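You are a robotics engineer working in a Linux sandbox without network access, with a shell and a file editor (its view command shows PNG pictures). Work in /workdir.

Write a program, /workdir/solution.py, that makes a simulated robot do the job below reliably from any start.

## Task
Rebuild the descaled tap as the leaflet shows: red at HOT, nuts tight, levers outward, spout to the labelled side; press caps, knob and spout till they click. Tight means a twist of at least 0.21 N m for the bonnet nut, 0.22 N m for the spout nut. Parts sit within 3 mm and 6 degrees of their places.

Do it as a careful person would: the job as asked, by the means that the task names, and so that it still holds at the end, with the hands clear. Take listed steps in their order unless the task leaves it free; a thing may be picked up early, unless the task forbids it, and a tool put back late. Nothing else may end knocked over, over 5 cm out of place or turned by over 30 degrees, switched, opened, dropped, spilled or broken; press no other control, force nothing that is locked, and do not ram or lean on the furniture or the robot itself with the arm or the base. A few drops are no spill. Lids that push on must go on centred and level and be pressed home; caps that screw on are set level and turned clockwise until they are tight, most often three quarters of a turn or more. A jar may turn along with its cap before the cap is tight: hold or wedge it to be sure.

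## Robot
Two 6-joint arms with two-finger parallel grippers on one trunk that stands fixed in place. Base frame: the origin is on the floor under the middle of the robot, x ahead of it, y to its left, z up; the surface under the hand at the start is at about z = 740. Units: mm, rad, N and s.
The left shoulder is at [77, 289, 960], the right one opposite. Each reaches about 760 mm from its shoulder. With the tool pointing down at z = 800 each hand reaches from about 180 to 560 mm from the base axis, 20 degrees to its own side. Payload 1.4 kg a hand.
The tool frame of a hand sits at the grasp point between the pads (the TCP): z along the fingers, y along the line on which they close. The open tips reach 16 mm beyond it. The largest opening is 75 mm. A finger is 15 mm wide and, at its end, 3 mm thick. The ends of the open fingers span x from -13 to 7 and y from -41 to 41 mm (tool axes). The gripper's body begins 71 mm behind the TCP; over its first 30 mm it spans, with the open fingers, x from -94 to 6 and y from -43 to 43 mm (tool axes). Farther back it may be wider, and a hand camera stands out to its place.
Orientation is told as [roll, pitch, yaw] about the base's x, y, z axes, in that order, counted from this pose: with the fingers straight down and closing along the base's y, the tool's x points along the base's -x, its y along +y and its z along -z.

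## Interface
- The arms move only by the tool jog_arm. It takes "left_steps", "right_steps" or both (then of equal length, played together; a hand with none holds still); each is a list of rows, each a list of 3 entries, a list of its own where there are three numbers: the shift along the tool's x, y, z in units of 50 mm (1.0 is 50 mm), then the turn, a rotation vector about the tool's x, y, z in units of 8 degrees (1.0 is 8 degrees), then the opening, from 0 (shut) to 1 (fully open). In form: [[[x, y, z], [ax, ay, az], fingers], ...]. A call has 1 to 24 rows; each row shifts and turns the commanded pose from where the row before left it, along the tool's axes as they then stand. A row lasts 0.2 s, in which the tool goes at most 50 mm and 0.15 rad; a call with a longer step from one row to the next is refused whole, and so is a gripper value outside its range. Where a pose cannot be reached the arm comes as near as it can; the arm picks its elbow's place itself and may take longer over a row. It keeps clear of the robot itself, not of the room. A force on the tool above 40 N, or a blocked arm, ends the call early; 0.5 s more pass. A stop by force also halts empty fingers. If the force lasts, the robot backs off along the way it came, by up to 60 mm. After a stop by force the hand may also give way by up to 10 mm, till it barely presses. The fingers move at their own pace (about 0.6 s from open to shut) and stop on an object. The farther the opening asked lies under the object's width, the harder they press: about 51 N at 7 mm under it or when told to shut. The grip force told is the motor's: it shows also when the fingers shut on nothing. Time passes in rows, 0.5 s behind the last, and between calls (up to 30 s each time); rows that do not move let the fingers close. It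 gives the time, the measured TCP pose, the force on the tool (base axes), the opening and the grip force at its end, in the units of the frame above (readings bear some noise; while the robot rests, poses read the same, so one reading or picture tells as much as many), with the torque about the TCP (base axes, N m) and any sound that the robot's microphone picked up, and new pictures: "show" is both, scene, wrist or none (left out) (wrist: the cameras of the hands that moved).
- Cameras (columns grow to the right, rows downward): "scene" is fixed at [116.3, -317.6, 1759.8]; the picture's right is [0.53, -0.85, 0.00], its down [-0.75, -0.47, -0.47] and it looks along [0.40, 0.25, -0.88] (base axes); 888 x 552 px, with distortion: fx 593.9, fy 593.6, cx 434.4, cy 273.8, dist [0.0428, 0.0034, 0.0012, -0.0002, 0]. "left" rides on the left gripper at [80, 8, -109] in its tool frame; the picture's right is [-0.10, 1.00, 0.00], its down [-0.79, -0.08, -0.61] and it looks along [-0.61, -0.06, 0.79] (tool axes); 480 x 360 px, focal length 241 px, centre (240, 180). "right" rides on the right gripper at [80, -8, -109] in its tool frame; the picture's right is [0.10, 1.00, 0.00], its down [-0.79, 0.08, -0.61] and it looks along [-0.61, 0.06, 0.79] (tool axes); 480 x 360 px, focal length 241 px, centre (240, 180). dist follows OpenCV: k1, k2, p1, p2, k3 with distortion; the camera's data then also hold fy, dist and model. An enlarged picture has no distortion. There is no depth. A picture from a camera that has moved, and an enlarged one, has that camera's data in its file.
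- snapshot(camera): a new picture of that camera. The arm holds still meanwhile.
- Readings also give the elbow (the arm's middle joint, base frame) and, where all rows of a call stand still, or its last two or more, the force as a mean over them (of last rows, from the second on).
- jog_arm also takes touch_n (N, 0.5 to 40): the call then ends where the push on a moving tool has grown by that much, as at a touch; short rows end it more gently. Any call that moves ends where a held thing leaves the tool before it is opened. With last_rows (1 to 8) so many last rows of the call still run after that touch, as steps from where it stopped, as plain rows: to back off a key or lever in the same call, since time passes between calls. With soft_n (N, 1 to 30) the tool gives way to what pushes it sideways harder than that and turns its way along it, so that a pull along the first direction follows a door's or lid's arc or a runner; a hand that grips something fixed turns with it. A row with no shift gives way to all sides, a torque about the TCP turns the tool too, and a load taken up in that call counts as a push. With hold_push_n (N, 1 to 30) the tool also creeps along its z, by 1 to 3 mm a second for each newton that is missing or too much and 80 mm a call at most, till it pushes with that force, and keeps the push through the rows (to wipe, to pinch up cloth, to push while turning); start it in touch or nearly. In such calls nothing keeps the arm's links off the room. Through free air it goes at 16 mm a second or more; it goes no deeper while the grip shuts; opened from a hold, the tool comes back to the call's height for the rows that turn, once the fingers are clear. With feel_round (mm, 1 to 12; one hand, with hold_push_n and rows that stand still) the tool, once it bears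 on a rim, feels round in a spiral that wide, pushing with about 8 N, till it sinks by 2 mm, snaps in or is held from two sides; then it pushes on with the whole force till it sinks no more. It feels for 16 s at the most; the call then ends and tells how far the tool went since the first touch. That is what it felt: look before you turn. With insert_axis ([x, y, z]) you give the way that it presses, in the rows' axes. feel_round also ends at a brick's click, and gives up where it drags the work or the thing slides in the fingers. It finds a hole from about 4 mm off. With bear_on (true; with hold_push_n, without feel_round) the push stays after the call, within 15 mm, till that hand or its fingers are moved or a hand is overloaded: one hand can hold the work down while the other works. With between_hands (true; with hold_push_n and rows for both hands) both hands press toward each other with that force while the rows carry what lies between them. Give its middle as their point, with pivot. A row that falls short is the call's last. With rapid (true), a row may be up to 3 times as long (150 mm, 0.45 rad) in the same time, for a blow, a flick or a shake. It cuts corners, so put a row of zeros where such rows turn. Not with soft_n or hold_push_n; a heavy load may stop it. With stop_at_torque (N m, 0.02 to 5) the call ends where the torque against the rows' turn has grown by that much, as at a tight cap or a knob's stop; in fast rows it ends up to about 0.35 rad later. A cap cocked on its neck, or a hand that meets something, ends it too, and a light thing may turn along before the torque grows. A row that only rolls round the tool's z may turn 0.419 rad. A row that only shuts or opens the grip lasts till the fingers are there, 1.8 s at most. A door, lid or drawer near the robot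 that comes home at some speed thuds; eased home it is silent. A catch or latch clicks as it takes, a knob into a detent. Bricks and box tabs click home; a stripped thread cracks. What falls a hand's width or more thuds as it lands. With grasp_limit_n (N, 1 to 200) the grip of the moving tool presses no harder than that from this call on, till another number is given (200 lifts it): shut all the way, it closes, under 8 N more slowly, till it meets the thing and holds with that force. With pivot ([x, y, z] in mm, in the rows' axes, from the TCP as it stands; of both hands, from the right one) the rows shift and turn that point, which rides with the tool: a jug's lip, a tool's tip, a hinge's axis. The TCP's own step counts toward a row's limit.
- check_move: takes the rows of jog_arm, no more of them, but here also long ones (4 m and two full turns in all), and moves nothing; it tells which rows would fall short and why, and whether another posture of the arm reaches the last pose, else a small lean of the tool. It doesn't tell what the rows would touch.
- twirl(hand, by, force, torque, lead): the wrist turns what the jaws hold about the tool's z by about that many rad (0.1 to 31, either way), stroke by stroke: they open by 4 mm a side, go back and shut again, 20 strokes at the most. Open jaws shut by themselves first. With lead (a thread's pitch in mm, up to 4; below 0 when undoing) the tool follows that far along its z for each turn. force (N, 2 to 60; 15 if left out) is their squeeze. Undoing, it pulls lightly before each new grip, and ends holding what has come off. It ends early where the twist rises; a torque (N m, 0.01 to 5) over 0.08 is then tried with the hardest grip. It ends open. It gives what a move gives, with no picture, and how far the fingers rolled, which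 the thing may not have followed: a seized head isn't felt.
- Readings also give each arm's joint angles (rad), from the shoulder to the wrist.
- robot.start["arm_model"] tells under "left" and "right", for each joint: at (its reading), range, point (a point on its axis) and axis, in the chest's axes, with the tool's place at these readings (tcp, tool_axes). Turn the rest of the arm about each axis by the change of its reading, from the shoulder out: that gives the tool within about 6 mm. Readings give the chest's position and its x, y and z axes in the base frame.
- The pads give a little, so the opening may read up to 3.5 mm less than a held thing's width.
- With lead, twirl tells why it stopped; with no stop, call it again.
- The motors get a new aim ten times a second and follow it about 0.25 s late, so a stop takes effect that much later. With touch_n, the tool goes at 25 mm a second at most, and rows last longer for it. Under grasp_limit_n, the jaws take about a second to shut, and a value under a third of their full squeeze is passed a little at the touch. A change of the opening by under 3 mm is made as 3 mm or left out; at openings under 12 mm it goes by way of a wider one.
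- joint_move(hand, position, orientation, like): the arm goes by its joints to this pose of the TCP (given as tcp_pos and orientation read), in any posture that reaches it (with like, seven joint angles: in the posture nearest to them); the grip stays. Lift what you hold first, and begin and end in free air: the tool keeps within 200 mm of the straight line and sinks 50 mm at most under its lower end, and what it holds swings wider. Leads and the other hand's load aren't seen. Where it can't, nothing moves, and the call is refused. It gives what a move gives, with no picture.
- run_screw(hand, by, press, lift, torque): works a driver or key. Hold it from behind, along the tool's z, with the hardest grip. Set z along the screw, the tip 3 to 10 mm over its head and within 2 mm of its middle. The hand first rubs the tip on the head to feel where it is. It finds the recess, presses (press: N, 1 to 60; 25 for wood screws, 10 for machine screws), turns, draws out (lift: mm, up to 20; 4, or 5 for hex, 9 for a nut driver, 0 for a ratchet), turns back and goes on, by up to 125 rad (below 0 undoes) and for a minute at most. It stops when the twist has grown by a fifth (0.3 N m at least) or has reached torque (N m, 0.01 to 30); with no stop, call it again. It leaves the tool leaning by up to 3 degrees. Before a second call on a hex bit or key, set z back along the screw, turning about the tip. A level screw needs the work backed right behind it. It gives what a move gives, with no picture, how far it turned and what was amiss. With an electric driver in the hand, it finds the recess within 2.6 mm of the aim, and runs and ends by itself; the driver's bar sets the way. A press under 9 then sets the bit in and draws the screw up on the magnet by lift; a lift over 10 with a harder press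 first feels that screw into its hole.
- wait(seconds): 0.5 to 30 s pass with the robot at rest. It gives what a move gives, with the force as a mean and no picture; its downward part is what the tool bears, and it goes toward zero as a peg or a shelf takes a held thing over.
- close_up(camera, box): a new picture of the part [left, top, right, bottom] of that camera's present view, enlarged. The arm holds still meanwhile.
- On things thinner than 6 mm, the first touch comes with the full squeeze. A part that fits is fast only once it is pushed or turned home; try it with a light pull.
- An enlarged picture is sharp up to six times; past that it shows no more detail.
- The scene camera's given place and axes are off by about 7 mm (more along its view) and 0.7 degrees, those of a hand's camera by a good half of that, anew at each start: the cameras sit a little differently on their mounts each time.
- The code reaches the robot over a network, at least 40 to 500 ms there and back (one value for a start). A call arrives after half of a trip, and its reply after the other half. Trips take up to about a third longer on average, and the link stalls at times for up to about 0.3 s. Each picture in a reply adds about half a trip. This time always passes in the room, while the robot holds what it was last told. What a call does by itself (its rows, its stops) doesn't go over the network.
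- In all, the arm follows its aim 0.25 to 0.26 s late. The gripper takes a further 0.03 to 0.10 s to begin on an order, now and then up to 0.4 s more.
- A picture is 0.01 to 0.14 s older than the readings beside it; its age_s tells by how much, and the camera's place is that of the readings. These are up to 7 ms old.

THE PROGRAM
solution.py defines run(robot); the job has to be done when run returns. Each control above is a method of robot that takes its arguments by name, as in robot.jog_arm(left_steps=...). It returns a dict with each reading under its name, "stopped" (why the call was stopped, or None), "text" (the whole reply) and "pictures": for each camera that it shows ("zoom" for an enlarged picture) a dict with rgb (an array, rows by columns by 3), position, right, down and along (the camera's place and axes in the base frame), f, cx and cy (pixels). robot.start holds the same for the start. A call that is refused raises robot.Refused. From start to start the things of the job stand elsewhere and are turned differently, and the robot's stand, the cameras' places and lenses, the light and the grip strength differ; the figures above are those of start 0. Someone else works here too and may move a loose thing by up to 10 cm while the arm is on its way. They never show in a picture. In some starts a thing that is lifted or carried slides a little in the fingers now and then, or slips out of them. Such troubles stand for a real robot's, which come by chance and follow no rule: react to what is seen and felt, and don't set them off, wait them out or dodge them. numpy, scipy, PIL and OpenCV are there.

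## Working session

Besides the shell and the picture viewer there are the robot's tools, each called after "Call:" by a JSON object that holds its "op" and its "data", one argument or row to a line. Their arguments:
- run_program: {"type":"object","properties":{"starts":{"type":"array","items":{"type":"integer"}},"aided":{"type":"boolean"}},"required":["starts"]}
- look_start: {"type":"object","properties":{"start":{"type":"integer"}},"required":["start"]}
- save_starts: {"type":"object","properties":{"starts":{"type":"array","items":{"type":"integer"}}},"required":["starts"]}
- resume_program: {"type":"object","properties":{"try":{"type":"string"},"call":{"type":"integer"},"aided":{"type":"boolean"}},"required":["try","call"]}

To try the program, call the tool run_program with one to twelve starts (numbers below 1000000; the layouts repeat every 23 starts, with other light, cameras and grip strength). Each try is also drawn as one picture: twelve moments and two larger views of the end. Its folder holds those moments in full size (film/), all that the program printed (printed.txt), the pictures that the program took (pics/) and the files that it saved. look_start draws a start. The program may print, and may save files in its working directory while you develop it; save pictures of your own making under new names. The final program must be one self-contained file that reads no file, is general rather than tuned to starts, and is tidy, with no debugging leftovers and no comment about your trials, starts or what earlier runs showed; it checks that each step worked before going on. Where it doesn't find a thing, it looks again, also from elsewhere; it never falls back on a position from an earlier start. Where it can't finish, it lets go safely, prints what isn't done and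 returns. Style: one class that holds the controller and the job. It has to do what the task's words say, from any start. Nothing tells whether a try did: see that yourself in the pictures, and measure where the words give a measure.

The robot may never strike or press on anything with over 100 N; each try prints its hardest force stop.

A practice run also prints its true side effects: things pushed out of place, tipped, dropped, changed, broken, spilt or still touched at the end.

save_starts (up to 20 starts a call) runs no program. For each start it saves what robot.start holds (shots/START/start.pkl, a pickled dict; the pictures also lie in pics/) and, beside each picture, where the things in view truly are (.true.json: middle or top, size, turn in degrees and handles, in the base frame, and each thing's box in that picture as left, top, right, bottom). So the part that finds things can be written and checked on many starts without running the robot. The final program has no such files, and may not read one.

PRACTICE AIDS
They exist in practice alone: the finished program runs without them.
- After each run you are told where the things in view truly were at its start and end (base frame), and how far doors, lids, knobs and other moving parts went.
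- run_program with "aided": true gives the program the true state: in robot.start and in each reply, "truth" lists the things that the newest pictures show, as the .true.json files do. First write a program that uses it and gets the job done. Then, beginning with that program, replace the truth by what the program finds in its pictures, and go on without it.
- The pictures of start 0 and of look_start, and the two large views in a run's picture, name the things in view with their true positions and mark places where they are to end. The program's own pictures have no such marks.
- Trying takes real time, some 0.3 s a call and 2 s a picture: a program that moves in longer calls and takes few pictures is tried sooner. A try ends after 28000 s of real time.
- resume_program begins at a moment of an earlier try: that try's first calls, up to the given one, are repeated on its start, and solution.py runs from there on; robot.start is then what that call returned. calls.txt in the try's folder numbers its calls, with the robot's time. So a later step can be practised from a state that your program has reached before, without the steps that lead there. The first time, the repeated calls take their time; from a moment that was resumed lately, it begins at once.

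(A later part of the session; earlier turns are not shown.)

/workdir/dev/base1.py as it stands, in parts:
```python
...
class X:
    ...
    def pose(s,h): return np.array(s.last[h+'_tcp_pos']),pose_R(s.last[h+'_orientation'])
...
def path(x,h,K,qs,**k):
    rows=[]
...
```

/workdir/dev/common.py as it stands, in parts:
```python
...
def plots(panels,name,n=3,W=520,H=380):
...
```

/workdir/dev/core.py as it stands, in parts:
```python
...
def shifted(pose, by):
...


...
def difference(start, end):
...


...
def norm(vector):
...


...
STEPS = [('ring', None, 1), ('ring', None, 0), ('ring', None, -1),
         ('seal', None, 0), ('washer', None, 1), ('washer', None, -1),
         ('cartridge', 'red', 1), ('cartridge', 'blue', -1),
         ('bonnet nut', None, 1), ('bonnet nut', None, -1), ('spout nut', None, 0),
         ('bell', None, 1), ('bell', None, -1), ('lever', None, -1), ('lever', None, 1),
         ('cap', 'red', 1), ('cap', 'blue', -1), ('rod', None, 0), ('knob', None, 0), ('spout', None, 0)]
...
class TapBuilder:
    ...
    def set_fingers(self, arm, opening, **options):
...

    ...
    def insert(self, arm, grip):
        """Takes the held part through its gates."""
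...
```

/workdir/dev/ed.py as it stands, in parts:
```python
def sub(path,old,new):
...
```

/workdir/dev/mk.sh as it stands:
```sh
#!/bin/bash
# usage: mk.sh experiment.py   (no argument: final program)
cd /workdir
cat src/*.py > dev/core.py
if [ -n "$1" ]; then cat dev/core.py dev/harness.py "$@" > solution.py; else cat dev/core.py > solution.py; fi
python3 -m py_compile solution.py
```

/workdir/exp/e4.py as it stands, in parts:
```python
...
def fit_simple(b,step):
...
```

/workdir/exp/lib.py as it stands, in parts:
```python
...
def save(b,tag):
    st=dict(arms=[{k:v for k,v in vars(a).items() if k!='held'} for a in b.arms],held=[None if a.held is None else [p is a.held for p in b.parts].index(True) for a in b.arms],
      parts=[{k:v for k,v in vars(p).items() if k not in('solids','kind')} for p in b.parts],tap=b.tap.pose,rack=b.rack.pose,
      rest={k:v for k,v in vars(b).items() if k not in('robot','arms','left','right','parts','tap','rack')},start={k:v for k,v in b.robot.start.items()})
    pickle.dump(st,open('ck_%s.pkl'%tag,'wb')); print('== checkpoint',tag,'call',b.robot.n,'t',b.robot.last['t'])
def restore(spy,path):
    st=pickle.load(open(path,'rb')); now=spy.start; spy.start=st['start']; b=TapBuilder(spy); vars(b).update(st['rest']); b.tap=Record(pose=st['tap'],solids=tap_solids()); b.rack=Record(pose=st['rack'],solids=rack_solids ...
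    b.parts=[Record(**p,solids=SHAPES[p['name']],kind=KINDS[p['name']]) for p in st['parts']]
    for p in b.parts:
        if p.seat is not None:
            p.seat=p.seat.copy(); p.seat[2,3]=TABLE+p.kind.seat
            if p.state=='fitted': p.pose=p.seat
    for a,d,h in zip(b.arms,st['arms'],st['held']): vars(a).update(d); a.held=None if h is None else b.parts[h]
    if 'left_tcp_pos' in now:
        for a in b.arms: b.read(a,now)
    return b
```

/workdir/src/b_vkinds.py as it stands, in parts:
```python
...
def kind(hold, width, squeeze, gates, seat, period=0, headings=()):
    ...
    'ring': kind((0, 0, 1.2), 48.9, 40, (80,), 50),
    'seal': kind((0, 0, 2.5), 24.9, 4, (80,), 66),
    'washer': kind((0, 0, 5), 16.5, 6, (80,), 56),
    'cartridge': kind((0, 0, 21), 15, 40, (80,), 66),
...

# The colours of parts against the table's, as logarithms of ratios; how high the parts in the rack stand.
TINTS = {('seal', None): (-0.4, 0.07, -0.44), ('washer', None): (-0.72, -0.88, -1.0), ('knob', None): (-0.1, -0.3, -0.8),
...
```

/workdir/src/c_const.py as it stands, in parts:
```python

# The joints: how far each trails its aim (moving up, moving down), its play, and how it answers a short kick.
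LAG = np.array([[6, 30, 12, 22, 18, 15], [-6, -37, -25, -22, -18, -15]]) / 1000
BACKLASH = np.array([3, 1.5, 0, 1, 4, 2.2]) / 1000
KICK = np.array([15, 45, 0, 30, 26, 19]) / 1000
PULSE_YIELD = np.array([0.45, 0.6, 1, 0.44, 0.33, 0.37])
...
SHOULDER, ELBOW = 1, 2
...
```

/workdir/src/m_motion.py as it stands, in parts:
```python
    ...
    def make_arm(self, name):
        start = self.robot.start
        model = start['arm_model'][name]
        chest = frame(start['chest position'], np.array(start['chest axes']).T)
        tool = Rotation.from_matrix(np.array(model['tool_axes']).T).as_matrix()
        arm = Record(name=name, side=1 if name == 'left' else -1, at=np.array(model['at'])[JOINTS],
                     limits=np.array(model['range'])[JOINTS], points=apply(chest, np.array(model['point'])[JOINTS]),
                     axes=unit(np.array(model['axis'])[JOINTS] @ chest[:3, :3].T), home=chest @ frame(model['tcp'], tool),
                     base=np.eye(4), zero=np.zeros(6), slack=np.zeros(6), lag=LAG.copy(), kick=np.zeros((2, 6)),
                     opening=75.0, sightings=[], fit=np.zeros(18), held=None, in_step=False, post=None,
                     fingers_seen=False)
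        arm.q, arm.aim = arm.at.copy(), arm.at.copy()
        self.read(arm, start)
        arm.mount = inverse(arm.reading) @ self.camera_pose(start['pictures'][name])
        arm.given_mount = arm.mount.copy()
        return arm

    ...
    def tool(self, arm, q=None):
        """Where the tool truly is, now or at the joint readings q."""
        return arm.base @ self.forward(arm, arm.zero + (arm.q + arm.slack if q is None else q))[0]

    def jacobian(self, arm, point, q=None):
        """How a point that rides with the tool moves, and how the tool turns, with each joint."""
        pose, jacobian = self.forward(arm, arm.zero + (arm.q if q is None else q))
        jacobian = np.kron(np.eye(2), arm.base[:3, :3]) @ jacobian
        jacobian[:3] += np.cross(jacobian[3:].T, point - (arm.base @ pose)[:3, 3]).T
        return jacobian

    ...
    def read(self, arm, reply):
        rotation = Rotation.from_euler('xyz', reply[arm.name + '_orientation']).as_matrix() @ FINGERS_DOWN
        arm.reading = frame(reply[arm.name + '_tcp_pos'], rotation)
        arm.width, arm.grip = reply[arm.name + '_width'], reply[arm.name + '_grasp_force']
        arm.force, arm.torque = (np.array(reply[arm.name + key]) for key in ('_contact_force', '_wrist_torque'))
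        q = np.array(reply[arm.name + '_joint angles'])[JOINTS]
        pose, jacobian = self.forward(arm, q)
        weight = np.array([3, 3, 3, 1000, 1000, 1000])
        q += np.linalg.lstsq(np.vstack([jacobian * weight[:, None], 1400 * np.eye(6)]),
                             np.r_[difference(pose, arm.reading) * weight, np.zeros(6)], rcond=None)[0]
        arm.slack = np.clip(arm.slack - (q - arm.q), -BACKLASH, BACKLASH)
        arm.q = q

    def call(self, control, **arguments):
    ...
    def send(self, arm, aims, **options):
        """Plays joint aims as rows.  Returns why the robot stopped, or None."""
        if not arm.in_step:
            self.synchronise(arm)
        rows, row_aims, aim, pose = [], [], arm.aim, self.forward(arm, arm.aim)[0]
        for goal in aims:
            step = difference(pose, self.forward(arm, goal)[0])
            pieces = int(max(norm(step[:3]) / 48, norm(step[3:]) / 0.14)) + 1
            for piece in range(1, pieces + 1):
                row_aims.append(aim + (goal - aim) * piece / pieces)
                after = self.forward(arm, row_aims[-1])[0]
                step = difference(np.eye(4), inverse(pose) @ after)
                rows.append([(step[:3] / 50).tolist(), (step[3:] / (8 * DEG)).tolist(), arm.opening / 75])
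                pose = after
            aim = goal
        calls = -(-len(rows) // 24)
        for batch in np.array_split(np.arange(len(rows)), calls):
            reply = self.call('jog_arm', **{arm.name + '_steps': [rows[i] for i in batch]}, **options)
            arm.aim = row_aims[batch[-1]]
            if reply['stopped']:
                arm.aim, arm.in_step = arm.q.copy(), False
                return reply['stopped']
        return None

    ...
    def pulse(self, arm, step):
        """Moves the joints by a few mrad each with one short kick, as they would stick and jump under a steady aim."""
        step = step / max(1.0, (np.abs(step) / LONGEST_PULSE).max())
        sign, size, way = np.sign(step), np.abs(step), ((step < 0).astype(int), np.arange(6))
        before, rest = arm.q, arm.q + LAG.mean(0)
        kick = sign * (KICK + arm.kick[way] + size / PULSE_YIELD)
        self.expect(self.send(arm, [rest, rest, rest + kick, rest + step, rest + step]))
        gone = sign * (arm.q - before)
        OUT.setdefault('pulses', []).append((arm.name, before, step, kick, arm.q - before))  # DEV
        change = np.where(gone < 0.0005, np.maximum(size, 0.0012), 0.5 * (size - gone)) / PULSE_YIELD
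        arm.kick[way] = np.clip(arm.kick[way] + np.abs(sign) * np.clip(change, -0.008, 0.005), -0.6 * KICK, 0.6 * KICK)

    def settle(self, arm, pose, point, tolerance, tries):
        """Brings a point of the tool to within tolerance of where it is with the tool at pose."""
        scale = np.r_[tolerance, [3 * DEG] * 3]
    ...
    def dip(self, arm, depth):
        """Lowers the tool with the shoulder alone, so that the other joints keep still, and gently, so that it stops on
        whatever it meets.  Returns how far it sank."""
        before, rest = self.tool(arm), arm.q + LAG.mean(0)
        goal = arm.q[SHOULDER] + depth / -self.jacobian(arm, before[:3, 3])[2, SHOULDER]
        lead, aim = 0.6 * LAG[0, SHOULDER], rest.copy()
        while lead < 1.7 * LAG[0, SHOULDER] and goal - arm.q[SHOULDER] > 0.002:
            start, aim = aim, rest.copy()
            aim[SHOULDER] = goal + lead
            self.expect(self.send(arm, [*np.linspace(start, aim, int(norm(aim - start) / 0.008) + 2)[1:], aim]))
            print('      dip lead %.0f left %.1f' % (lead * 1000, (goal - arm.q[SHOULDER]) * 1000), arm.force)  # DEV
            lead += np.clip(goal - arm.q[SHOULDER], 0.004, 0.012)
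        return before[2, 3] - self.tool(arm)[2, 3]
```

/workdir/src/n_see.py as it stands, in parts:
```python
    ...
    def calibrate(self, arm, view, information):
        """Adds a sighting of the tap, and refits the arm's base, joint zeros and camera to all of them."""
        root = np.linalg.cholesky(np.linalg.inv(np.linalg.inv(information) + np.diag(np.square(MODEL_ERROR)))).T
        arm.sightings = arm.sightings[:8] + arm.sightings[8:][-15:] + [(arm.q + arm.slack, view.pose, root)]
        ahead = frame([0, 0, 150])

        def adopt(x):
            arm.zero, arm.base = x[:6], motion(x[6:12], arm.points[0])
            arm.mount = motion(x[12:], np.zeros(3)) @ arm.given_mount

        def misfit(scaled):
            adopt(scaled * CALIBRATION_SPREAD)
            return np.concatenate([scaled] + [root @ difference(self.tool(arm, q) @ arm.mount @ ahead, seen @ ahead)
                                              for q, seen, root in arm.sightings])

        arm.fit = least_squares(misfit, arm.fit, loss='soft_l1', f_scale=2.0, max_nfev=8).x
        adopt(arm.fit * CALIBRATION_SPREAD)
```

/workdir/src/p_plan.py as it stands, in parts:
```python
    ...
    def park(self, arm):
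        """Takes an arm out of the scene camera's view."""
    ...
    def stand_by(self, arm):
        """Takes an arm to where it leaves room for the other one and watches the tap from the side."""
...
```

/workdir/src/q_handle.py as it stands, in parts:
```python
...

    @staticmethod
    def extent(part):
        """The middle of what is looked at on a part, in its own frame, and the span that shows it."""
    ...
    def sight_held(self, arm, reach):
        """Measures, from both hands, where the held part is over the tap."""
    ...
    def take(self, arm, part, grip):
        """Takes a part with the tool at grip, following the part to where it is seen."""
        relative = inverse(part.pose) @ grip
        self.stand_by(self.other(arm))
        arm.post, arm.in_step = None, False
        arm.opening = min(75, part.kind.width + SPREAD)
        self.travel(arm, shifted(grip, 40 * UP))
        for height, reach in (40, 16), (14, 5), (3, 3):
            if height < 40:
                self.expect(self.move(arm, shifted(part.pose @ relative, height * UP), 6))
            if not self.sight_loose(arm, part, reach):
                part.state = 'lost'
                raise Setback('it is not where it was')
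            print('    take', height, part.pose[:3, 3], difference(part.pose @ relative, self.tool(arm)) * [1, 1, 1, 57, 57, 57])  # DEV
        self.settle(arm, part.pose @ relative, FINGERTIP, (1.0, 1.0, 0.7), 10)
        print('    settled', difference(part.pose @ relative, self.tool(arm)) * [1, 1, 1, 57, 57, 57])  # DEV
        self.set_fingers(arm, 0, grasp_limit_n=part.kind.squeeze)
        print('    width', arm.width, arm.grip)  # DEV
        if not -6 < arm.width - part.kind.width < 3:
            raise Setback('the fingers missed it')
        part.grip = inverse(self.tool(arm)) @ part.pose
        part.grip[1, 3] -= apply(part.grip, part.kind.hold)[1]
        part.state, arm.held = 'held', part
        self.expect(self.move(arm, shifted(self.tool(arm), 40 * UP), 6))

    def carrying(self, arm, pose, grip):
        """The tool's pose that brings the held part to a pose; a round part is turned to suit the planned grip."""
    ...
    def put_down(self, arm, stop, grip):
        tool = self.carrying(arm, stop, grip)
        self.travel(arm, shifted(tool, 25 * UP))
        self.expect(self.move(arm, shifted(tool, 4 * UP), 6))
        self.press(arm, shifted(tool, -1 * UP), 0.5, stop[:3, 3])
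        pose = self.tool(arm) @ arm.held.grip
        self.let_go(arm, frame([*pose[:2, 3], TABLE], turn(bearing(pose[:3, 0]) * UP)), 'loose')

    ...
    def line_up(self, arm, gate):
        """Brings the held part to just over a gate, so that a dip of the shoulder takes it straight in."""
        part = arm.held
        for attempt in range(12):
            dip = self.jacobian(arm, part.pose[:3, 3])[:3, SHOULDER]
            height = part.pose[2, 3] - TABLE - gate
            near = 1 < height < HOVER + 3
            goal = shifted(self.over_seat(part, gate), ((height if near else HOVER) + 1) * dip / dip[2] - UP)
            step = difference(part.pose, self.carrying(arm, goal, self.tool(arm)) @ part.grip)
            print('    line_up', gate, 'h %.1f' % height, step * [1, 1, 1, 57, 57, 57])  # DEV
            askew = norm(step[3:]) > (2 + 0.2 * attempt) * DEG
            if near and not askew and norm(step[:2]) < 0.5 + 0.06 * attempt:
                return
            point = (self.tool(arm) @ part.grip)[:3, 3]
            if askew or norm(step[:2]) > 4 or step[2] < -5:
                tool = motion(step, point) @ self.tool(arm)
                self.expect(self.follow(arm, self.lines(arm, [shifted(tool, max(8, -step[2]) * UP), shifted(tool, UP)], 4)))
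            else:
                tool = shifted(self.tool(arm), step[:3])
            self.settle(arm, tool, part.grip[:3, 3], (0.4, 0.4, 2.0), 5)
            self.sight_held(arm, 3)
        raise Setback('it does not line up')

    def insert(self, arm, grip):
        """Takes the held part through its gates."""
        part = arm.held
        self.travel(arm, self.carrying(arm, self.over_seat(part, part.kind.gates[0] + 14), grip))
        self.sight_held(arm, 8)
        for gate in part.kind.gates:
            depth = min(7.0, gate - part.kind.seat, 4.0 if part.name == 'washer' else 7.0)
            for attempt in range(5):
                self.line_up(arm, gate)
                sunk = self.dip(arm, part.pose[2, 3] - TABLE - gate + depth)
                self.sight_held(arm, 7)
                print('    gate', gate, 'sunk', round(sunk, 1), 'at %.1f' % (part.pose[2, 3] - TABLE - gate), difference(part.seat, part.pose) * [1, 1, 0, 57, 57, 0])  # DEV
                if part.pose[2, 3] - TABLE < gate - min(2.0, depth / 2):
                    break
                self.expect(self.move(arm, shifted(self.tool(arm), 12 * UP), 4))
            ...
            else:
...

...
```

```bash
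cd /workdir && cat > dev/pu.py <<'E'
from viz import *
import sys
P=[]
for r in sys.argv[1:]: P+=pickle.load(open(r+'/log.pkl','rb'))['out']['pulses']
st=np.array([p[2] for p in P])*1000; k=np.array([p[3] for p in P])*1000; g=np.array([p[4] for p in P])*1000
print(len(P))
for j in range(6):
    u=st[:,j]!=0; print(j,'used',u.sum(),'err rms %.2f'%np.sqrt(np.mean((g-st)[u,j]**2)) if u.any() else '','idle rms %.2f max %.1f'%(np.sqrt(np.mean(g[~u,j]**2)),np.abs(g[~u,j]).max()))
plots([('j%d gone vs step'%j,[(st[:,j],g[:,j],'.')]) for j in (0,1,3,4,5)]+[('j%d gone vs kick'%j,[(k[:,j],g[:,j],'.')]) for j in (0,1,3,4)],'m1.png',3,480,300)
E
python3 dev/pu.py runs/016_start4 runs/016_start2; grep -v "found\|tap seen" runs/016_start2/printed.txt | cut -c1-130 | head -75
```

```text
101
0 used 0  idle rms 0.90 max 2.8
1 used 20 err rms 3.48 idle rms 0.56 max 2.0
2 used 0  idle rms 2.70 max 12.2
3 used 73 err rms 2.81 idle rms 0.64 max 2.6
4 used 81 err rms 2.04 idle rms 0.69 max 1.9
5 used 69 err rms 2.84 idle rms 0.41 max 1.6
    fixture [0.4  0.79 0.46 0.48 0.35] [ 516.34 -102.45  740.  ] 0.7 0.96
    fixture [0.03 0.96 0.43] [576.42 189.85 740.  ] 0.2 0.98
hot 1
== checkpoint cal call 97 t 272.1
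## ring 1 right  tilt 20
    take 40 [ 368.36 -284.56  738.95] [-4.48  3.58 35.57  0.09  0.76  1.2 ]
    take 14 [ 369.19 -285.1   740.02] [-2.74  1.87 11.4   0.18  0.28  0.42]
    take 3 [ 369.26 -285.29  740.1 ] [-0.03  1.61  3.29  0.07  0.03  0.32]
    settled [-0.49 -0.02  0.58 -0.46  0.22  0.13]
    width 47.4 40.0
    held cam [-2.22 -0.78 -3.02] grip change [ 0.34  0.53  0.88  0.15 -0.08  0.  ] 0.94
    line_up 80 h 15.6 [  1.73   2.02 -11.59  -0.23   0.08   0.12]
    held cam [-2.69 -0.72 -3.2 ] grip change [ 0.5   0.42 -0.49  0.03 -0.39  0.  ] 0.95
    line_up 80 h 2.6 [-0.01 -0.39 -0.   -0.2   0.    0.01]
      dip lead 18 left 14.3 [-1.7 -1.8  0.4]
      dip lead 30 left 0.3 [-3.  -1.8  1.7]
    held cam [-2.2  -0.57 -2.64] grip change [-0.2  -0.21  0.19 -0.06  0.16 -0.  ] 0.97
    gate 80 sunk 9.2 at -5.9 [-0.77 -0.28  0.   -0.77  0.8  -0.  ]
    left [ 0.58  0.4   4.91  0.07 -0.11  0.  ] [-0.3  1.2  0.5]
    pressed [-0.91 -0.55 -0.75 -0.09  0.15 -0.  ] [2.1 0.6 4.7]
    check [-0.44 -0.35  0.14 -0.69 -0.13  0.  ] 0.86
== checkpoint 0 call 126 t 315.0
## ring 0 right  tilt 38
    take 40 [ 381.72 -358.98  739.51] [-6.36  3.24 33.15 -0.02  1.11  0.39]
    take 14 [ 381.91 -359.97  740.63] [-2.94  2.62  9.65  0.21  0.78  0.28]
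    take 3 [ 381.86 -359.95  740.6 ] [-2.42  1.08  1.27  0.11  0.29  0.11]
    settled [-0.91  0.74  0.56 -0.   -0.06  0.18]
    width 47.7 40.7
    held cam [-2.18  0.31 -1.91] grip change [ 1.58  0.08  0.49 -0.22 -0.21 -0.  ] 0.93
    line_up 80 h 15.7 [  2.31   0.13 -11.74  -0.42   0.06   0.08]
    held cam [-1.63  0.33 -2.57] grip change [-0.41  0.03  0.13 -0.09  0.01 -0.  ] 0.97
    line_up 80 h 3.8 [-0.44 -0.17 -0.    0.13 -0.   -0.  ]
      dip lead 18 left 9.1 [-1.2 -1.   1.3]
      dip lead 27 left 4.5 [-1.4  0.3  0.7]
      dip lead 32 left -0.3 [-0.9 -1.6  1.2]
    held cam [-1.27  0.58 -1.84] grip change [ 0.03 -0.11 -0.02 -0.22  0.01  0.  ] 0.94
    gate 80 sunk 10.9 at -6.4 [-0.89 -0.67  0.   -0.91  1.19  0.  ]
    left [ 0.03 -0.33  3.18  0.14 -0.27 -0.  ] [0.5 0.5 1.1]
    pressed [-1.16 -1.   -0.65 -0.06  0.11 -0.  ] [ 0.3 -1.4  3.9]
    check [-0.59 -0.28 -0.06  0.1  -0.55  0.  ] 0.91
== checkpoint 1 call 160 t 366.4
## ring -1 right  tilt 20
    take 40 [ 386.39 -432.6   740.67] [-2.56  1.72 36.86 -0.24  0.85 -0.61]
    take 14 [ 386.64 -433.98  741.9 ] [-1.12  1.79 12.13 -0.11  0.24  0.07]
    take 3 [ 386.73 -434.07  742.03] [-1.29  1.78  3.03 -0.01  0.37  0.06]
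    settled [ 0.09 -0.33  0.39 -0.59  0.21  0.11]
    width 47.4 40.7
    held cam [-1.44  2.55 -1.35] grip change [ 0.4   0.38  0.48 -0.29 -0.46  0.  ] 0.96
    line_up 80 h 13.7 [ 2.14 -2.6  -9.74 -0.16  0.48 -0.11]
    held cam [ 0.34  0.21 -1.35] grip change [-0.06 -0.03  0.01 -0.1  -0.04  0.  ] 0.97
    line_up 80 h 6.0 [-0.97  2.59  0.    1.26  0.51 -0.08]
    held cam [-0.8   1.46 -1.57] grip change [-0.02 -0.01  0.02  0.05  0.09 -0.  ] 0.96
    line_up 80 h 6.1 [ 1.26 -1.35  0.    0.08  0.01 -0.02]
    held cam [-0.25 -0.49 -1.33] grip change [ 0.11  0.05 -0.1  -0.03 -0.1  -0.  ] 0.97
    line_up 80 h 6.3 [-0.29  1.84  0.    1.02  0.4  -0.07]
    held cam [-0.54  1.25 -1.35] grip change [-0.12 -0.04  0.07  0.02  0.08  0.  ] 0.97
    line_up 80 h 6.6 [ 0.59 -2.    0.    0.02  0.22  0.02]
    held cam [-0.34 -0.33 -1.55] grip change [ 0.09  0.02 -0.06 -0.02 -0.06  0.  ] 0.97
    line_up 80 h 6.7 [-0.48  1.33  0.    0.91  0.45 -0.1 ]
    held cam [-0.7   1.32 -1.35] grip change [-0.12 -0.04  0.09  0.03  0.13  0.  ] 0.98
    line_up 80 h 7.0 [-0.01 -2.29 -3.05  0.02  0.06  0.04]
    held cam [-0.6  -0.23 -2.75] grip change [ 0.03 -0.01 -0.01 -0.    0.05  0.  ] 0.95
    line_up 80 h 3.7 [-0.11  1.38  0.    1.1  -0.07 -0.04]
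    held cam [-0.54  1.44 -2.58] grip change [-0.04 -0.02  0.03 -0.02  0.   -0.  ] 0.95
    line_up 80 h 4.0 [-0.12 -1.34  0.    0.43 -0.03 -0.05]
    held cam [-0.86 -0.29 -2.44] grip change [ 0.13  0.05 -0.11 -0.03 -0.06  0.  ] 0.96
    line_up 80 h 4.0 [ 0.14  1.59  0.    1.14 -0.08 -0.1 ]
    held cam [-0.95  1.21 -2.38] grip change [-0.19 -0.06  0.15  0.04  0.15 -0.  ] 0.95
    line_up 80 h 4.3 [ 0.62 -1.47  0.    0.32 -0.29  0.01]
    held cam [-0.51 -0.44 -2.2 ] grip change [ 0.21  0.08 -0.17  0.02 -0.16 -0.  ] 0.95
    line_up 80 h 4.6 [-0.72  2.05  0.    1.21  0.06 -0.05]
    held cam [-0.7   1.33 -2.15] grip change [-0.19 -0.06  0.13  0.01  0.14  0.  ] 0.95
Traceback (most recent call last):
  File "solution.py", line 1400, in run
    try: main(spy)
```

View /workdir/m1.png

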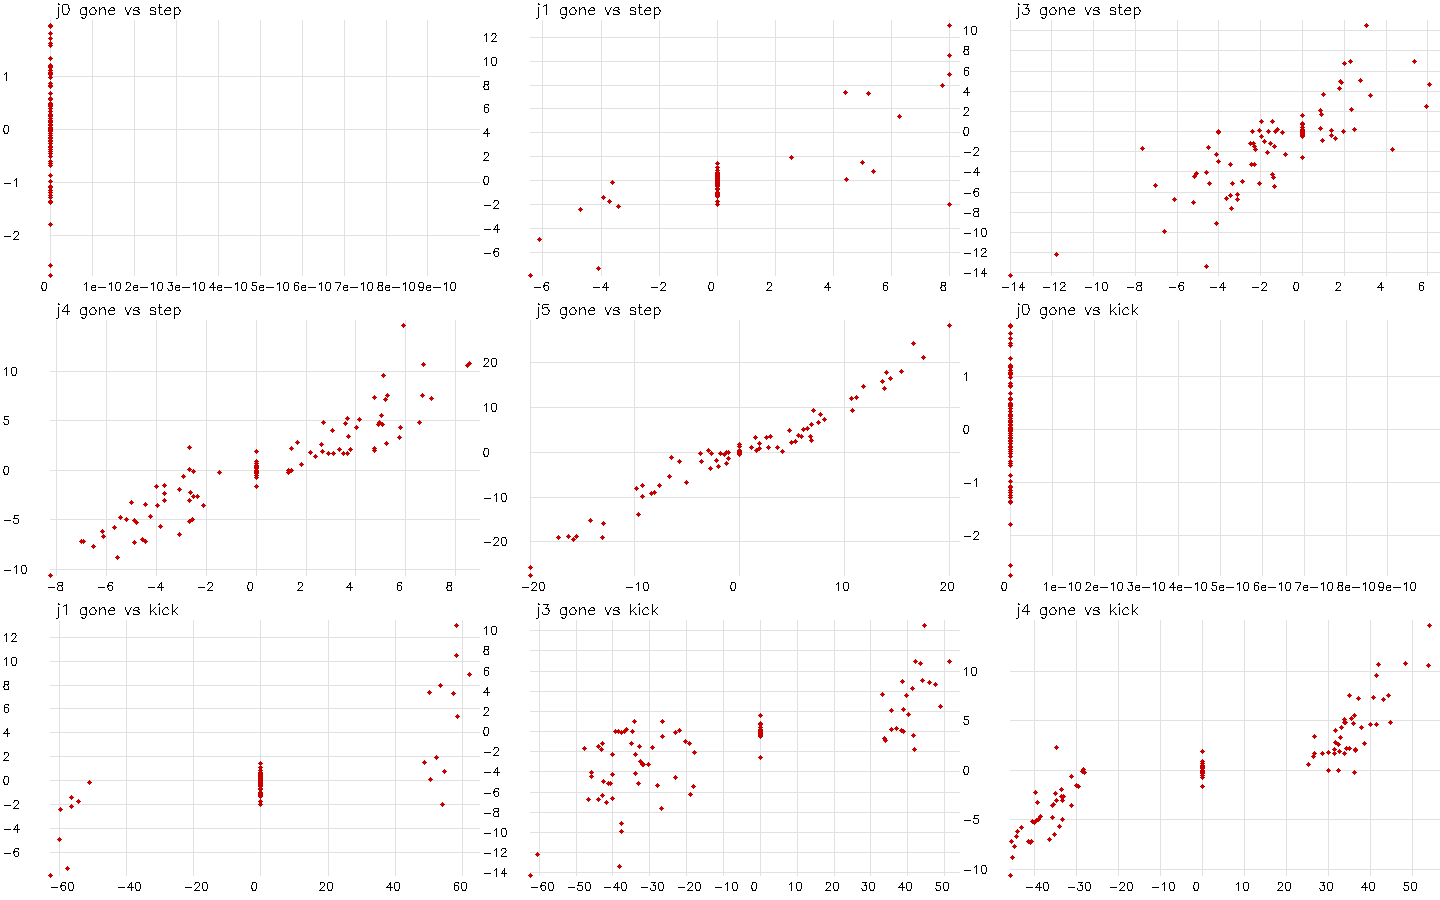

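```bash
cd /workdir && cat > /tmp/a.py <<'E'
import sys; sys.path.insert(0,'/workdir/dev')
from viz import *
for r in ('runs/016_start4','runs/016_start2'):
    P=pickle.load(open(r+'/log.pkl','rb'))['out']['pulses']
    print(r,[ (np.array(a['lag'])*1000).round().astype(int).tolist() for a in pickle.load(open(r+'/ck_cal.pkl','rb'))['arms']])
    print(' '.join('%.0f'%(p[4][2]*1000) for p in P))
    for p in P:
        if abs(p[4][2])>.004: print(p[1].round(2),(p[3]*1000).round().astype(int),(p[4]*1000).round().astype(int))
E
python3 /tmp/a.py
```

```text
runs/016_start4 [[[6, 29, 20, 22, 18, 15], [-6, -36, -25, -30, -18, -15]], [[6, 30, 7, 30, 18, 15], [-6, -37, -32, -16, -18, -15]]]
-0 9 9 3 2 1 -1 0 0 1 -0 -2 2 -2 -0 2 -3 3 -1 -0 2 -0 -0 2 3 3 4 7 -7 -2 -2 0 6 -0 1 4 8 3 -1 -0 2 7 12 2 -0 3 2 5 2
[0.57 0.94 0.97 0.82 1.6  0.01] [ 0 54  0  0  0 38] [ 0 -2  9 -3  0  9]
[0.57 0.94 0.98 0.81 1.6  0.02] [  0  55   0 -38   0  20] [  2   1   9 -13   0   3]
[ 0.56  0.94  1.    0.78  1.6  -0.  ] [  0   0   0  39 -44  51] [ 1  0  7  2 -7 16]
[0.56 0.94 1.01 0.79 1.6  0.02] [  0 -57   0 -40 -40  29] [ 2 -1 -7 -7 -5  7]
[0.57 0.94 1.   0.79 1.59 0.02] [  0   0   0 -38  54 -51] [  1   0   6  -9  15 -15]
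[0.57 0.94 1.01 0.79 1.6  0.03] [  0   0   0 -38 -39  26] [  0   0   4 -10  -3   5]
[0.57 0.94 1.01 0.78 1.6  0.04] [  0   0   0 -27 -35   0] [ 0 -1  8 -8  2  0]
[0.56 0.93 1.02 0.77 1.61 0.01] [  0   0   0 -18  30   0] [ 1 -1  7 -5  0  2]
[0.56 0.93 1.03 0.77 1.61 0.01] [  0 -58   0 -19  34   0] [ 0 -7 12 -6  2  0]
[0.56 0.91 1.05 0.75 1.6  0.03] [  0   0   0 -32   0  24] [ 0  0  5 -3  1  2]
runs/016_start2 [[[6, 30, 19, 22, 18, 15], [-6, -42, -24, -30, -18, -15]], [[6, 26, 18, 22, 18, 15], [-6, -37, -25, -25, -18, -15]]]
0 -1 -0 0 -0 0 -1 1 -0 -0 -0 -0 -0 0 -0 -1 -0 -0 -0 0 -0 -0 -0 -0 -0 -0 -0 -1 -0 -0 -0 0 -0 0 -0 -0 -0 -0 -1 -0 -0 -0 -0 -0 0 -0 -0 -0 -0 -0 0 -1
```

```bash
cd /workdir && cat > /tmp/e.py <<'E'
import sys; sys.path.insert(0,'/workdir/dev')
from ed import *
sub('src/c_const.py','BACKLASH = np.array([3, 1.5, 0, 1, 4, 2.2]) / 1000\n','')
sub('src/c_const.py',"(moving up, moving down), its play, and how","(moving up, moving down), and how")
sub('src/m_motion.py',' slack=np.zeros(6),','')
sub('src/m_motion.py','(arm.q + arm.slack if q is None else q)','(arm.q if q is None else q)')
sub('src/m_motion.py','''        q += np.linalg.lstsq(np.vstack([jacobian * weight[:, None], 1400 * np.eye(6)]),
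                             np.r_[difference(pose, arm.reading) * weight, np.zeros(6)], rcond=None)[0]
        arm.slack = np.clip(arm.slack - (q - arm.q), -BACKLASH, BACKLASH)
        arm.q = q
''','''        arm.q = q + np.linalg.lstsq(np.vstack([jacobian * weight[:, None], 1400 * np.eye(6)]),
                                    np.r_[difference(pose, arm.reading) * weight, np.zeros(6)], rcond=None)[0]
''')
sub('src/n_see.py','(arm.q + arm.slack, view.pose','(arm.q, view.pose')
sub('src/m_motion.py','before, rest = arm.q, arm.q + LAG.mean(0)','before, rest = arm.q, arm.q + arm.lag.mean(0)')
sub('src/m_motion.py','before, rest = self.tool(arm), arm.q + LAG.mean(0)','before, rest = self.tool(arm), arm.q + arm.lag.mean(0)')
sub('src/m_motion.py','''-0.6 * KICK, 0.6 * KICK)
''','''-0.6 * KICK, 0.6 * KICK)
        crept = (arm.q - before) * (sign == 0)
        arm.lag -= np.clip(crept, -0.004, 0.004) * (np.abs(crept) > 0.003)
''')
sub('src/m_motion.py','lead, aim = 0.6 * LAG[0, SHOULDER]','lead, aim = 0.9 * LAG[0, SHOULDER]')
sub('src/q_handle.py',"norm(step[:2]) < 0.5 + 0.06 * attempt","norm(step[:2]) < 0.6 + 0.07 * attempt")
sub('src/q_handle.py',"tool = shifted(self.tool(arm), step[:3])","tool = shifted(self.tool(arm), 0.85 * step[:3])")
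E
python3 /tmp/e.py; grep -n "==" runs/016_start4/printed.txt; sed -n 92,102p runs/016_start4/calls.txt | cut -c1-150; cat > exp/m.py <<'E'
def main(spy):
    b=restore(spy,'/workdir/runs/016_start4/ck_cal.pkl')
    for i,step in enumerate(STEPS[:8]):
        fit_simple(b,step); save(b,str(i))
E
dev/mk.sh exp/lib.py exp/e4.py exp/m.py && echo ok
```

```text
38:== checkpoint cal call 99 t 301.9
92 289.9 s jog_arm
93 290.2 s snapshot
94 294.9 s jog_arm
95 295.2 s snapshot
96 298.5 s jog_arm
97 298.8 s snapshot
98 301.9 s jog_arm
99 302.1 s snapshot
100 311.2 s joint_move
101 314.8 s jog_arm
102 315.0 s close_up
ok
```

Call:
{"op": "resume_program", "data": {
  "try": "016_start4",
  "call": 99
}}

```text
start 4: the program ran to its end; ended at 553 s after 143 calls; force stops 0; side effects: none; picture: runs/017_start4/film.png
truly, at the start (base frame, mm): trim ring middle [406.0, -224.0, 744.0], turned -99.0 degrees; trim ring middle [378.0, -322.0, 744.0], turned -89.0 degrees; trim ring middle [421.0, -468.0, 744.0], turned -68.0 degrees; seat washer middle [407.0, 106.0, 745.0], turned -110.0 degrees; red cartridge middle [585.0, 220.0, 791.0], turned -90.0 degrees; valve bell middle [456.0, -318.0, 761.0], turned -94.0 degrees; tap lever middle [654.0, -234.0, 746.0], turned -107.0 degrees; seat washer middle [395.0, 159.0, 745.0], turned -57.0 degrees; blue cartridge middle [585.0, 275.0, 791.0], turned -90.0 degrees; valve bell middle [466.0, -394.0, 761.0], turned -99.0 degrees; tap lever middle [647.0, -447.0, 746.0], turned -127.0 degrees; spout seal middle [421.0, 46.0, 745.0], turned -59.0 degrees; lift rod middle [585.0, 165.0, 785.0], turned -90.0 degrees; bonnet nut middle [490.0, 169.0, 747.0], turned -106.0 degrees; red index cap middle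 [553.0, -404.0, 746.0], turned -92.0 degrees; bonnet nut middle [437.0, 271.0, 747.0], turned -120.0 degrees
truly, at the end (base frame, mm): trim ring middle [519.0, -101.0, 794.0], turned -101.0 degrees; trim ring middle [519.0, -24.0, 794.0], turned -54.0 degrees; trim ring middle [520.0, -176.0, 794.0], turned -29.0 degrees; seat washer middle [407.0, 106.0, 745.0], turned -110.0 degrees; red cartridge middle [585.0, 220.0, 791.0], turned -90.0 degrees; valve bell middle [456.0, -318.0, 761.0], turned -94.0 degrees; tap lever middle [654.0, -234.0, 746.0], turned -107.0 degrees; seat washer middle [395.0, 159.0, 745.0], turned -57.0 degrees; blue cartridge middle [585.0, 275.0, 791.0], turned -90.0 degrees; valve bell middle [466.0, -394.0, 761.0], turned -99.0 degrees; tap lever middle [647.0, -447.0, 746.0], turned -127.0 degrees; spout seal middle [421.0, 46.0, 745.0], turned -59.0 degrees; lift rod middle [585.0, 165.0, 785.0], turned -90.0 degrees; bonnet nut middle [490.0, 169.0, 747.0], turned -106.0 degrees; red index cap middle [553.0, -404.0, 746.0], turned -92.0 degrees; bonnet nut middle [437.0, 271.0, 747.0], turned -120.0 degrees
 held cam [-0.38  0.49 -0.91] grip change [ 0.03  0.01 -0.03  0.01 -0.03 -0.  ] 0.98
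    line_up 80 h 1.7 [ 0.15 -0.75 -0.   -0.06 -0.46 -0.02]
    held cam [-0.23  0.11 -0.98] grip change [-0.08 -0.03  0.06 -0.01  0.01  0.  ] 0.97
    line_up 80 h 2.1 [-0.77 -0.04 -0.    0.28 -0.24  0.05]
      dip lead 27 left 2.9 [-2.1  0.   0.4]
      dip lead 31 left -2.0 [-2.1 -0.6  1.2]
    held cam [-0.14 -0.23  0.13] grip change [ 0.19  0.09 -0.17  0.07 -0.1   0.  ] 0.97
    gate 80 sunk 10.4 at -7.3 [-0.85 -0.41  0.    1.11  1.04  0.  ]
    left [ 1.04  0.21  1.97  0.02  0.01 -0.07] [0.2 0.  0.7]
    pressed [-0.34  0.42 -0.77  0.13  0.37 -0.04] [0.9 0.3 5.4]
    check [ 0.32  0.11  0.07  0.03 -0.05 -0.  ] 0.96
== checkpoint 2 call 125 t 512.6
## seal 0 right  tilt 20
   [127] jog_arm  ['right hand out of reach, approached as far as the arm can: row 12 (row 12: the arm would meet the other arm; short by 9.0 mm and 0.017 rad)']
    take 40 [417.4   42.86 741.84] [ 2.73 -8.27 99.7   0.15  0.01 -0.77]
   [129] jog_arm  ['right hand out of reach, approached as far as the arm can: row 11 (row 11: the arm would meet the other arm; short by 7.0 mm and 0.0 rad)']
    take 14 [415.97  43.87 741.83] [  9.63  -1.48 116.82   1.3   -0.77  -1.06]
   [131] jog_arm  ['right hand out of reach, approached as far as the arm can: row 21 (row 21: the arm would meet the other arm; short by 5.0 mm and 0.0 rad)']
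    take 3 [416.57  43.8  742.25] [  8.07  -2.38 110.4    0.76  -0.38  -1.08]
   [134] jog_arm  ["right hand out of reach, approached as far as the arm can: row 1 (row 1: the arm can't take that pose from this posture; short by 22.0 mm and 0.017 rad)"]
   [135] jog_arm  ["right hand out of reach, approached as far as the arm can: row 1 (row 1: the arm can't take that pose from this posture; short by 28.0 mm and 0.035 rad)"]
    settled [ -6.84 -19.12 183.66  -6.01   8.79  -2.01]
    width 0.0 23.8
the fingers missed it
Traceback (most recent call last):
  File "solution.py", line 1399, in run
    try: main(spy)
         ~~~~^^^^^
  File "solution.py", line 1454, in main
    fit_simple(b,step); save(b,str(i))
    ~~~~~~~~~~^^^^^^^^
  File "solution.py", line 1438, in fit_simple
    a,p,g2=bring(b,*step)
           ~~~~~^^^^^^^^^
  File "solution.py", line 1430, in bring
    try: b.take(a,p,g1)
         ~~~~~~^^^^^^^^
  File "solution.py", line 1273, in take
    raise Setback('the fingers missed it')
<run_path>.Setback: the fingers missed it
calls 143 sim t 553.2 real 208 cpu 34
```

```bash
cd /workdir && cat > /tmp/e.py <<'E'
import sys; sys.path.insert(0,'/workdir/dev')
from ed import *
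sub('src/m_motion.py','''            if reply['stopped']:
                arm.aim, arm.in_step = arm.q.copy(), False
                return reply['stopped']
''','''            if reply['stopped'] or 'out of reach' in reply['text']:
                arm.aim, arm.in_step = arm.q.copy(), False
                return reply['stopped'] or 'it fell short'
''')
sub('src/p_plan.py','''    @staticmethod
    def grip_pose(''','''    def make_room(self, arm, point):
        """Gets the other arm out of the way of one that is to work at a point."""
        other = self.other(arm)
        if (point[1] - self.tap.pose[1, 3]) * other.side > 0:
            self.park(other)
        elif other.post != 'parked':
            self.stand_by(other)
        arm.post = None

    @staticmethod
    def grip_pose(''')
sub('src/q_handle.py','''        self.stand_by(self.other(arm))
        arm.post, arm.in_step = None, False
''','''        self.make_room(arm, grip[:3, 3])
        arm.in_step = False
''')
sub('src/q_handle.py','''        tool = self.carrying(arm, stop, grip)
''','''        tool = self.carrying(arm, stop, grip)
        self.make_room(arm, stop[:3, 3])
''')
sub('src/q_handle.py','''        self.sight_held(arm, 8)
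''','''        self.stand_by(self.other(arm))
        self.sight_held(arm, 8)
''')
sub('exp/lib.py',"print('== checkpoint',tag,'call',b.robot.n,","print('== checkpoint',tag,'call',b.robot.n,")
sub('exp/lib.py',"st=dict(arms","st=dict(n=b.robot.n,arms")
sub('exp/lib.py',"now=spy.start;","now=spy.start; spy.n=st.get('n',0);")
E
python3 /tmp/e.py; wc -l runs/017_start4/calls.txt; sed -n '1,2p;222,227p' runs/017_start4/calls.txt | cut -c1-150; grep -v "held cam" runs/017_start4/printed.txt | cut -c1-110 | head -60
```

```text
242 runs/017_start4/calls.txt
1 0.9 s joint_move
2 4.5 s jog_arm
222 512.6 s jog_arm
223 512.9 s close_up
224 513.2 s close_up
225 520.3 s joint_move
226 523.5 s jog_arm
227 523.8 s close_up
## ring 1 right  tilt 20
    take 40 [ 374.24 -329.7   740.21] [-3.26  5.07 36.19  0.19  0.87  0.97]
    take 14 [ 374.84 -330.24  740.27] [-0.94  0.1  11.42 -0.1   0.74  0.13]
    take 3 [ 374.39 -329.41  739.87] [ 3.71 -0.39  3.78  0.19 -0.27  0.09]
    settled [ 0.75 -0.04 -0.07  0.14  0.63  0.15]
    width 47.7 37.0
    line_up 80 h 16.1 [  1.45   1.32 -12.09  -0.01  -0.16   0.1 ]
    line_up 80 h 9.9 [-2.81 -3.23 -5.92 -0.89  0.24  0.07]
    line_up 80 h 6.3 [-0.82 -0.6  -0.   -0.24  0.18  0.05]
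    line_up 80 h 6.2 [-0.13 -0.36 -0.    0.1  -0.23  0.04]
      dip lead 27 left 4.7 [-1.5 -2.3  0.9]
      dip lead 32 left 3.5 [-0.7 -0.4  1. ]
      dip lead 36 left 0.9 [-0.6 -0.6  0.7]
    gate 80 sunk 14.0 at -6.9 [-0.74 -0.31  0.   -1.2   0.89 -0.  ]
    left [-0.54 -0.39  1.27 -0.02  0.03 -0.05] [-0.2  0.   1.5]
    pressed [-1.11 -0.49 -1.06 -0.04  0.2  -0.02] [2.2 1.7 7. ]
    check [-0.45 -0.31  0.04 -0.59  0.28  0.  ] 0.82
== checkpoint 0 call 45 t 375.1
## ring 0 right  tilt 38
    take 40 [ 402.44 -231.35  740.39] [-5.79  2.05 33.67  0.12  0.96 -0.14]
    take 14 [ 402.15 -230.87  739.9 ] [-0.71 -1.85 12.78 -0.33  0.54  0.14]
    take 3 [ 401.81 -229.84  739.77] [ 0.49 -1.54  1.94 -0.25  0.15  0.03]
    settled [-0.32  0.06  0.7   0.11  0.4   0.17]
    width 47.0 36.7
    line_up 80 h 17.9 [  0.27   2.23 -13.86  -0.18   0.29   0.16]
    line_up 80 h 5.6 [ 0.02  0.44 -0.    0.15 -0.35 -0.07]
      dip lead 27 left -3.2 [-2.3 -1.1  0.1]
    gate 80 sunk 14.4 at -8.6 [-1.81 -1.32  0.   -0.41  1.78 -0.  ]
    left [ 0.68  0.51  2.81 -0.09  0.25  0.03] [-0.3 -1.   2.4]
    pressed [-1.71  0.58 -1.27  0.    0.69  0.13] [2.4 0.4 5. ]
    check [-0.34 -0.23  0.04  0.3  -0.28 -0.  ] 0.92
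== checkpoint 1 call 84 t 446.5
## ring -1 right  tilt 20
    take 40 [ 416.74 -475.28  740.5 ] [ 2.83  2.74 39.13 -0.42 -0.31 -0.3 ]
    take 14 [ 416.65 -475.51  740.28] [ 4.59  1.81 15.01 -0.11 -0.82  0.54]
    take 3 [ 416.42 -477.15  740.21] [ 2.85  2.12  3.68 -0.18 -0.49  0.37]
    settled [-0.42  0.49  0.35 -1.54  0.85  0.52]
    width 46.6 36.5
    line_up 80 h 17.3 [  0.91  -0.31 -13.32  -0.15   0.59   0.11]
    line_up 80 h 1.5 [-0.39 -0.6  -0.    0.03 -0.34  0.07]
    line_up 80 h 1.7 [ 0.15 -0.75 -0.   -0.06 -0.46 -0.02]
    line_up 80 h 2.1 [-0.77 -0.04 -0.    0.28 -0.24  0.05]
      dip lead 27 left 2.9 [-2.1  0.   0.4]
      dip lead 31 left -2.0 [-2.1 -0.6  1.2]
    gate 80 sunk 10.4 at -7.3 [-0.85 -0.41  0.    1.11  1.04  0.  ]
    left [ 1.04  0.21  1.97  0.02  0.01 -0.07] [0.2 0.  0.7]
    pressed [-0.34  0.42 -0.77  0.13  0.37 -0.04] [0.9 0.3 5.4]
    check [ 0.32  0.11  0.07  0.03 -0.05 -0.  ] 0.96
== checkpoint 2 call 125 t 512.6
## seal 0 right  tilt 20
   [127] jog_arm  ['right hand out of reach, approached as far as the arm can: row 12 (row 12: the arm would m
    take 40 [417.4   42.86 741.84] [ 2.73 -8.27 99.7   0.15  0.01 -0.77]
   [129] jog_arm  ['right hand out of reach, approached as far as the arm can: row 11 (row 11: the arm would m
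    take 14 [415.97  43.87 741.83] [  9.63  -1.48 116.82   1.3   -0.77  -1.06]
   [131] jog_arm  ['right hand out of reach, approached as far as the arm can: row 21 (row 21: the arm would m
    take 3 [416.57  43.8  742.25] [  8.07  -2.38 110.4    0.76  -0.38  -1.08]
   [134] jog_arm  ["right hand out of reach, approached as far as the arm can: row 1 (row 1: the arm can't tak
   [135] jog_arm  ["right hand out of reach, approached as far as the arm can: row 1 (row 1: the arm can't tak
    settled [ -6.84 -19.12 183.66  -6.01   8.79  -2.01]
    width 0.0 23.8
```

```bash
cd /workdir && cat > dev/go.sh <<'E'
#!/bin/bash
# go.sh RUN TAG FIRST LAST
cd /workdir
cat > exp/m.py <<X
def main(spy):
    b=restore(spy,'/workdir/runs/$1/ck_$2.pkl')
    for i in range($3,$4):
        fit_simple(b,STEPS[i]); save(b,str(i))
X
dev/mk.sh exp/lib.py exp/e4.py exp/m.py && grep "== checkpoint $2 " runs/$1/printed.txt
E
chmod +x dev/go.sh; python3 - <<'E'
import pickle,sys
sys.path.insert(0,'/workdir/dev')
p='/workdir/runs/017_start4/ck_2.pkl'; s=pickle.load(open(p,'rb')); s['n']=224; pickle.dump(s,open(p,'wb'))
E
dev/go.sh 017_start4 2 3 8
```

```text
== checkpoint 2 call 125 t 512.6
```

Call:
{"op": "resume_program", "data": {
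  "try": "017_start4",
  "call": 224
}}

```text
start 4: the program ran to its end; ended at 545 s after 13 calls; force stops 0; side effects: tap seal is still touched; picture: runs/018_start4/film.png
truly, at the start (base frame, mm): trim ring middle [406.0, -224.0, 744.0], turned -99.0 degrees; trim ring middle [378.0, -322.0, 744.0], turned -89.0 degrees; trim ring middle [421.0, -468.0, 744.0], turned -68.0 degrees; seat washer middle [407.0, 106.0, 745.0], turned -110.0 degrees; red cartridge middle [585.0, 220.0, 791.0], turned -90.0 degrees; valve bell middle [456.0, -318.0, 761.0], turned -94.0 degrees; tap lever middle [654.0, -234.0, 746.0], turned -107.0 degrees; seat washer middle [395.0, 159.0, 745.0], turned -57.0 degrees; blue cartridge middle [585.0, 275.0, 791.0], turned -90.0 degrees; valve bell middle [466.0, -394.0, 761.0], turned -99.0 degrees; tap lever middle [647.0, -447.0, 746.0], turned -127.0 degrees; spout seal middle [421.0, 46.0, 745.0], turned -59.0 degrees; lift rod middle [585.0, 165.0, 785.0], turned -90.0 degrees; bonnet nut middle [490.0, 169.0, 747.0], turned -106.0 degrees; red index cap middle [553.0, -404.0, 746.0], turned -92.0 degrees; bonnet nut middle [437.0, 271.0, 747.0], turned -120.0 degrees
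truly, at the end (base frame, mm): trim ring middle [519.0, -101.0, 794.0], turned -101.0 degrees; trim ring middle [519.0, -24.0, 794.0], turned -54.0 degrees; trim ring middle [520.0, -176.0, 794.0], turned -29.0 degrees; seat washer middle [407.0, 106.0, 745.0], turned -110.0 degrees; red cartridge middle [585.0, 220.0, 791.0], turned -90.0 degrees; valve bell middle [456.0, -318.0, 761.0], turned -94.0 degrees; tap lever middle [654.0, -234.0, 746.0], turned -107.0 degrees; seat washer middle [395.0, 159.0, 745.0], turned -57.0 degrees; blue cartridge middle [585.0, 275.0, 791.0], turned -90.0 degrees; valve bell middle [466.0, -394.0, 761.0], turned -99.0 degrees; tap lever middle [647.0, -447.0, 746.0], turned -127.0 degrees; spout seal middle [420.0, 47.0, 745.0], turned -62.0 degrees; lift rod middle [585.0, 165.0, 785.0], turned -90.0 degrees; bonnet nut middle [490.0, 169.0, 747.0], turned -106.0 degrees; red index cap middle [553.0, -404.0, 746.0], turned -92.0 degrees; bonnet nut middle [437.0, 271.0, 747.0], turned -120.0 degrees
## seal 0 right  tilt 20
    take 40 [417.06  41.09 741.79] [-0.73 -1.73 40.98  0.14 -0.33 -0.14]
    take 14 [416.25  42.13 741.88] [ 1.67  0.7  15.91  0.5  -0.53  0.02]
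    take 3 [415.64  42.64 741.95] [-0.87 -1.58  1.88 -0.41  0.24  0.02]
    settled [ 0.17  0.44 -0.3   0.21  0.3   0.14]
    width 14.4 7.3
the fingers missed it
Traceback (most recent call last):
  File "solution.py", line 1410, in run
    try: main(spy)
         ~~~~^^^^^
  File "solution.py", line 1465, in main
    fit_simple(b,STEPS[i]); save(b,str(i))
    ~~~~~~~~~~^^^^^^^^^^^^
  File "solution.py", line 1449, in fit_simple
    a,p,g2=bring(b,*step)
           ~~~~~^^^^^^^^^
  File "solution.py", line 1441, in bring
    try: b.take(a,p,g1)
         ~~~~~~^^^^^^^^
  File "solution.py", line 1282, in take
    raise Setback('the fingers missed it')
<run_path>.Setback: the fingers missed it
calls 237 sim t 544.6 real 22 cpu 7
```

```bash
cd /workdir && cat > /tmp/e.py <<'E'
import sys; sys.path.insert(0,'/workdir/dev')
from ed import *
sub('src/q_handle.py','''        self.set_fingers(arm, 0, grasp_limit_n=part.kind.squeeze)
''','''        self.set_fingers(arm, part.kind.width - SOFT.get(part.name, part.kind.width), grasp_limit_n=part.kind.squeeze)
''')
sub('src/b_vkinds.py','''# The colours of parts''','''# Rubber parts are held by closing the fingers so far under their width, which leaves them round.
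SOFT = {'seal': 2.2, 'washer': 2.2}

# The colours of parts''')
sub('src/b_vkinds.py',"24.9, 4,","24.9, 20,")
sub('src/b_vkinds.py',"16.5, 6,","16.5, 20,")
E
python3 /tmp/e.py; dev/go.sh 017_start4 2 3 8
```

```text
== checkpoint 2 call 125 t 512.6
```

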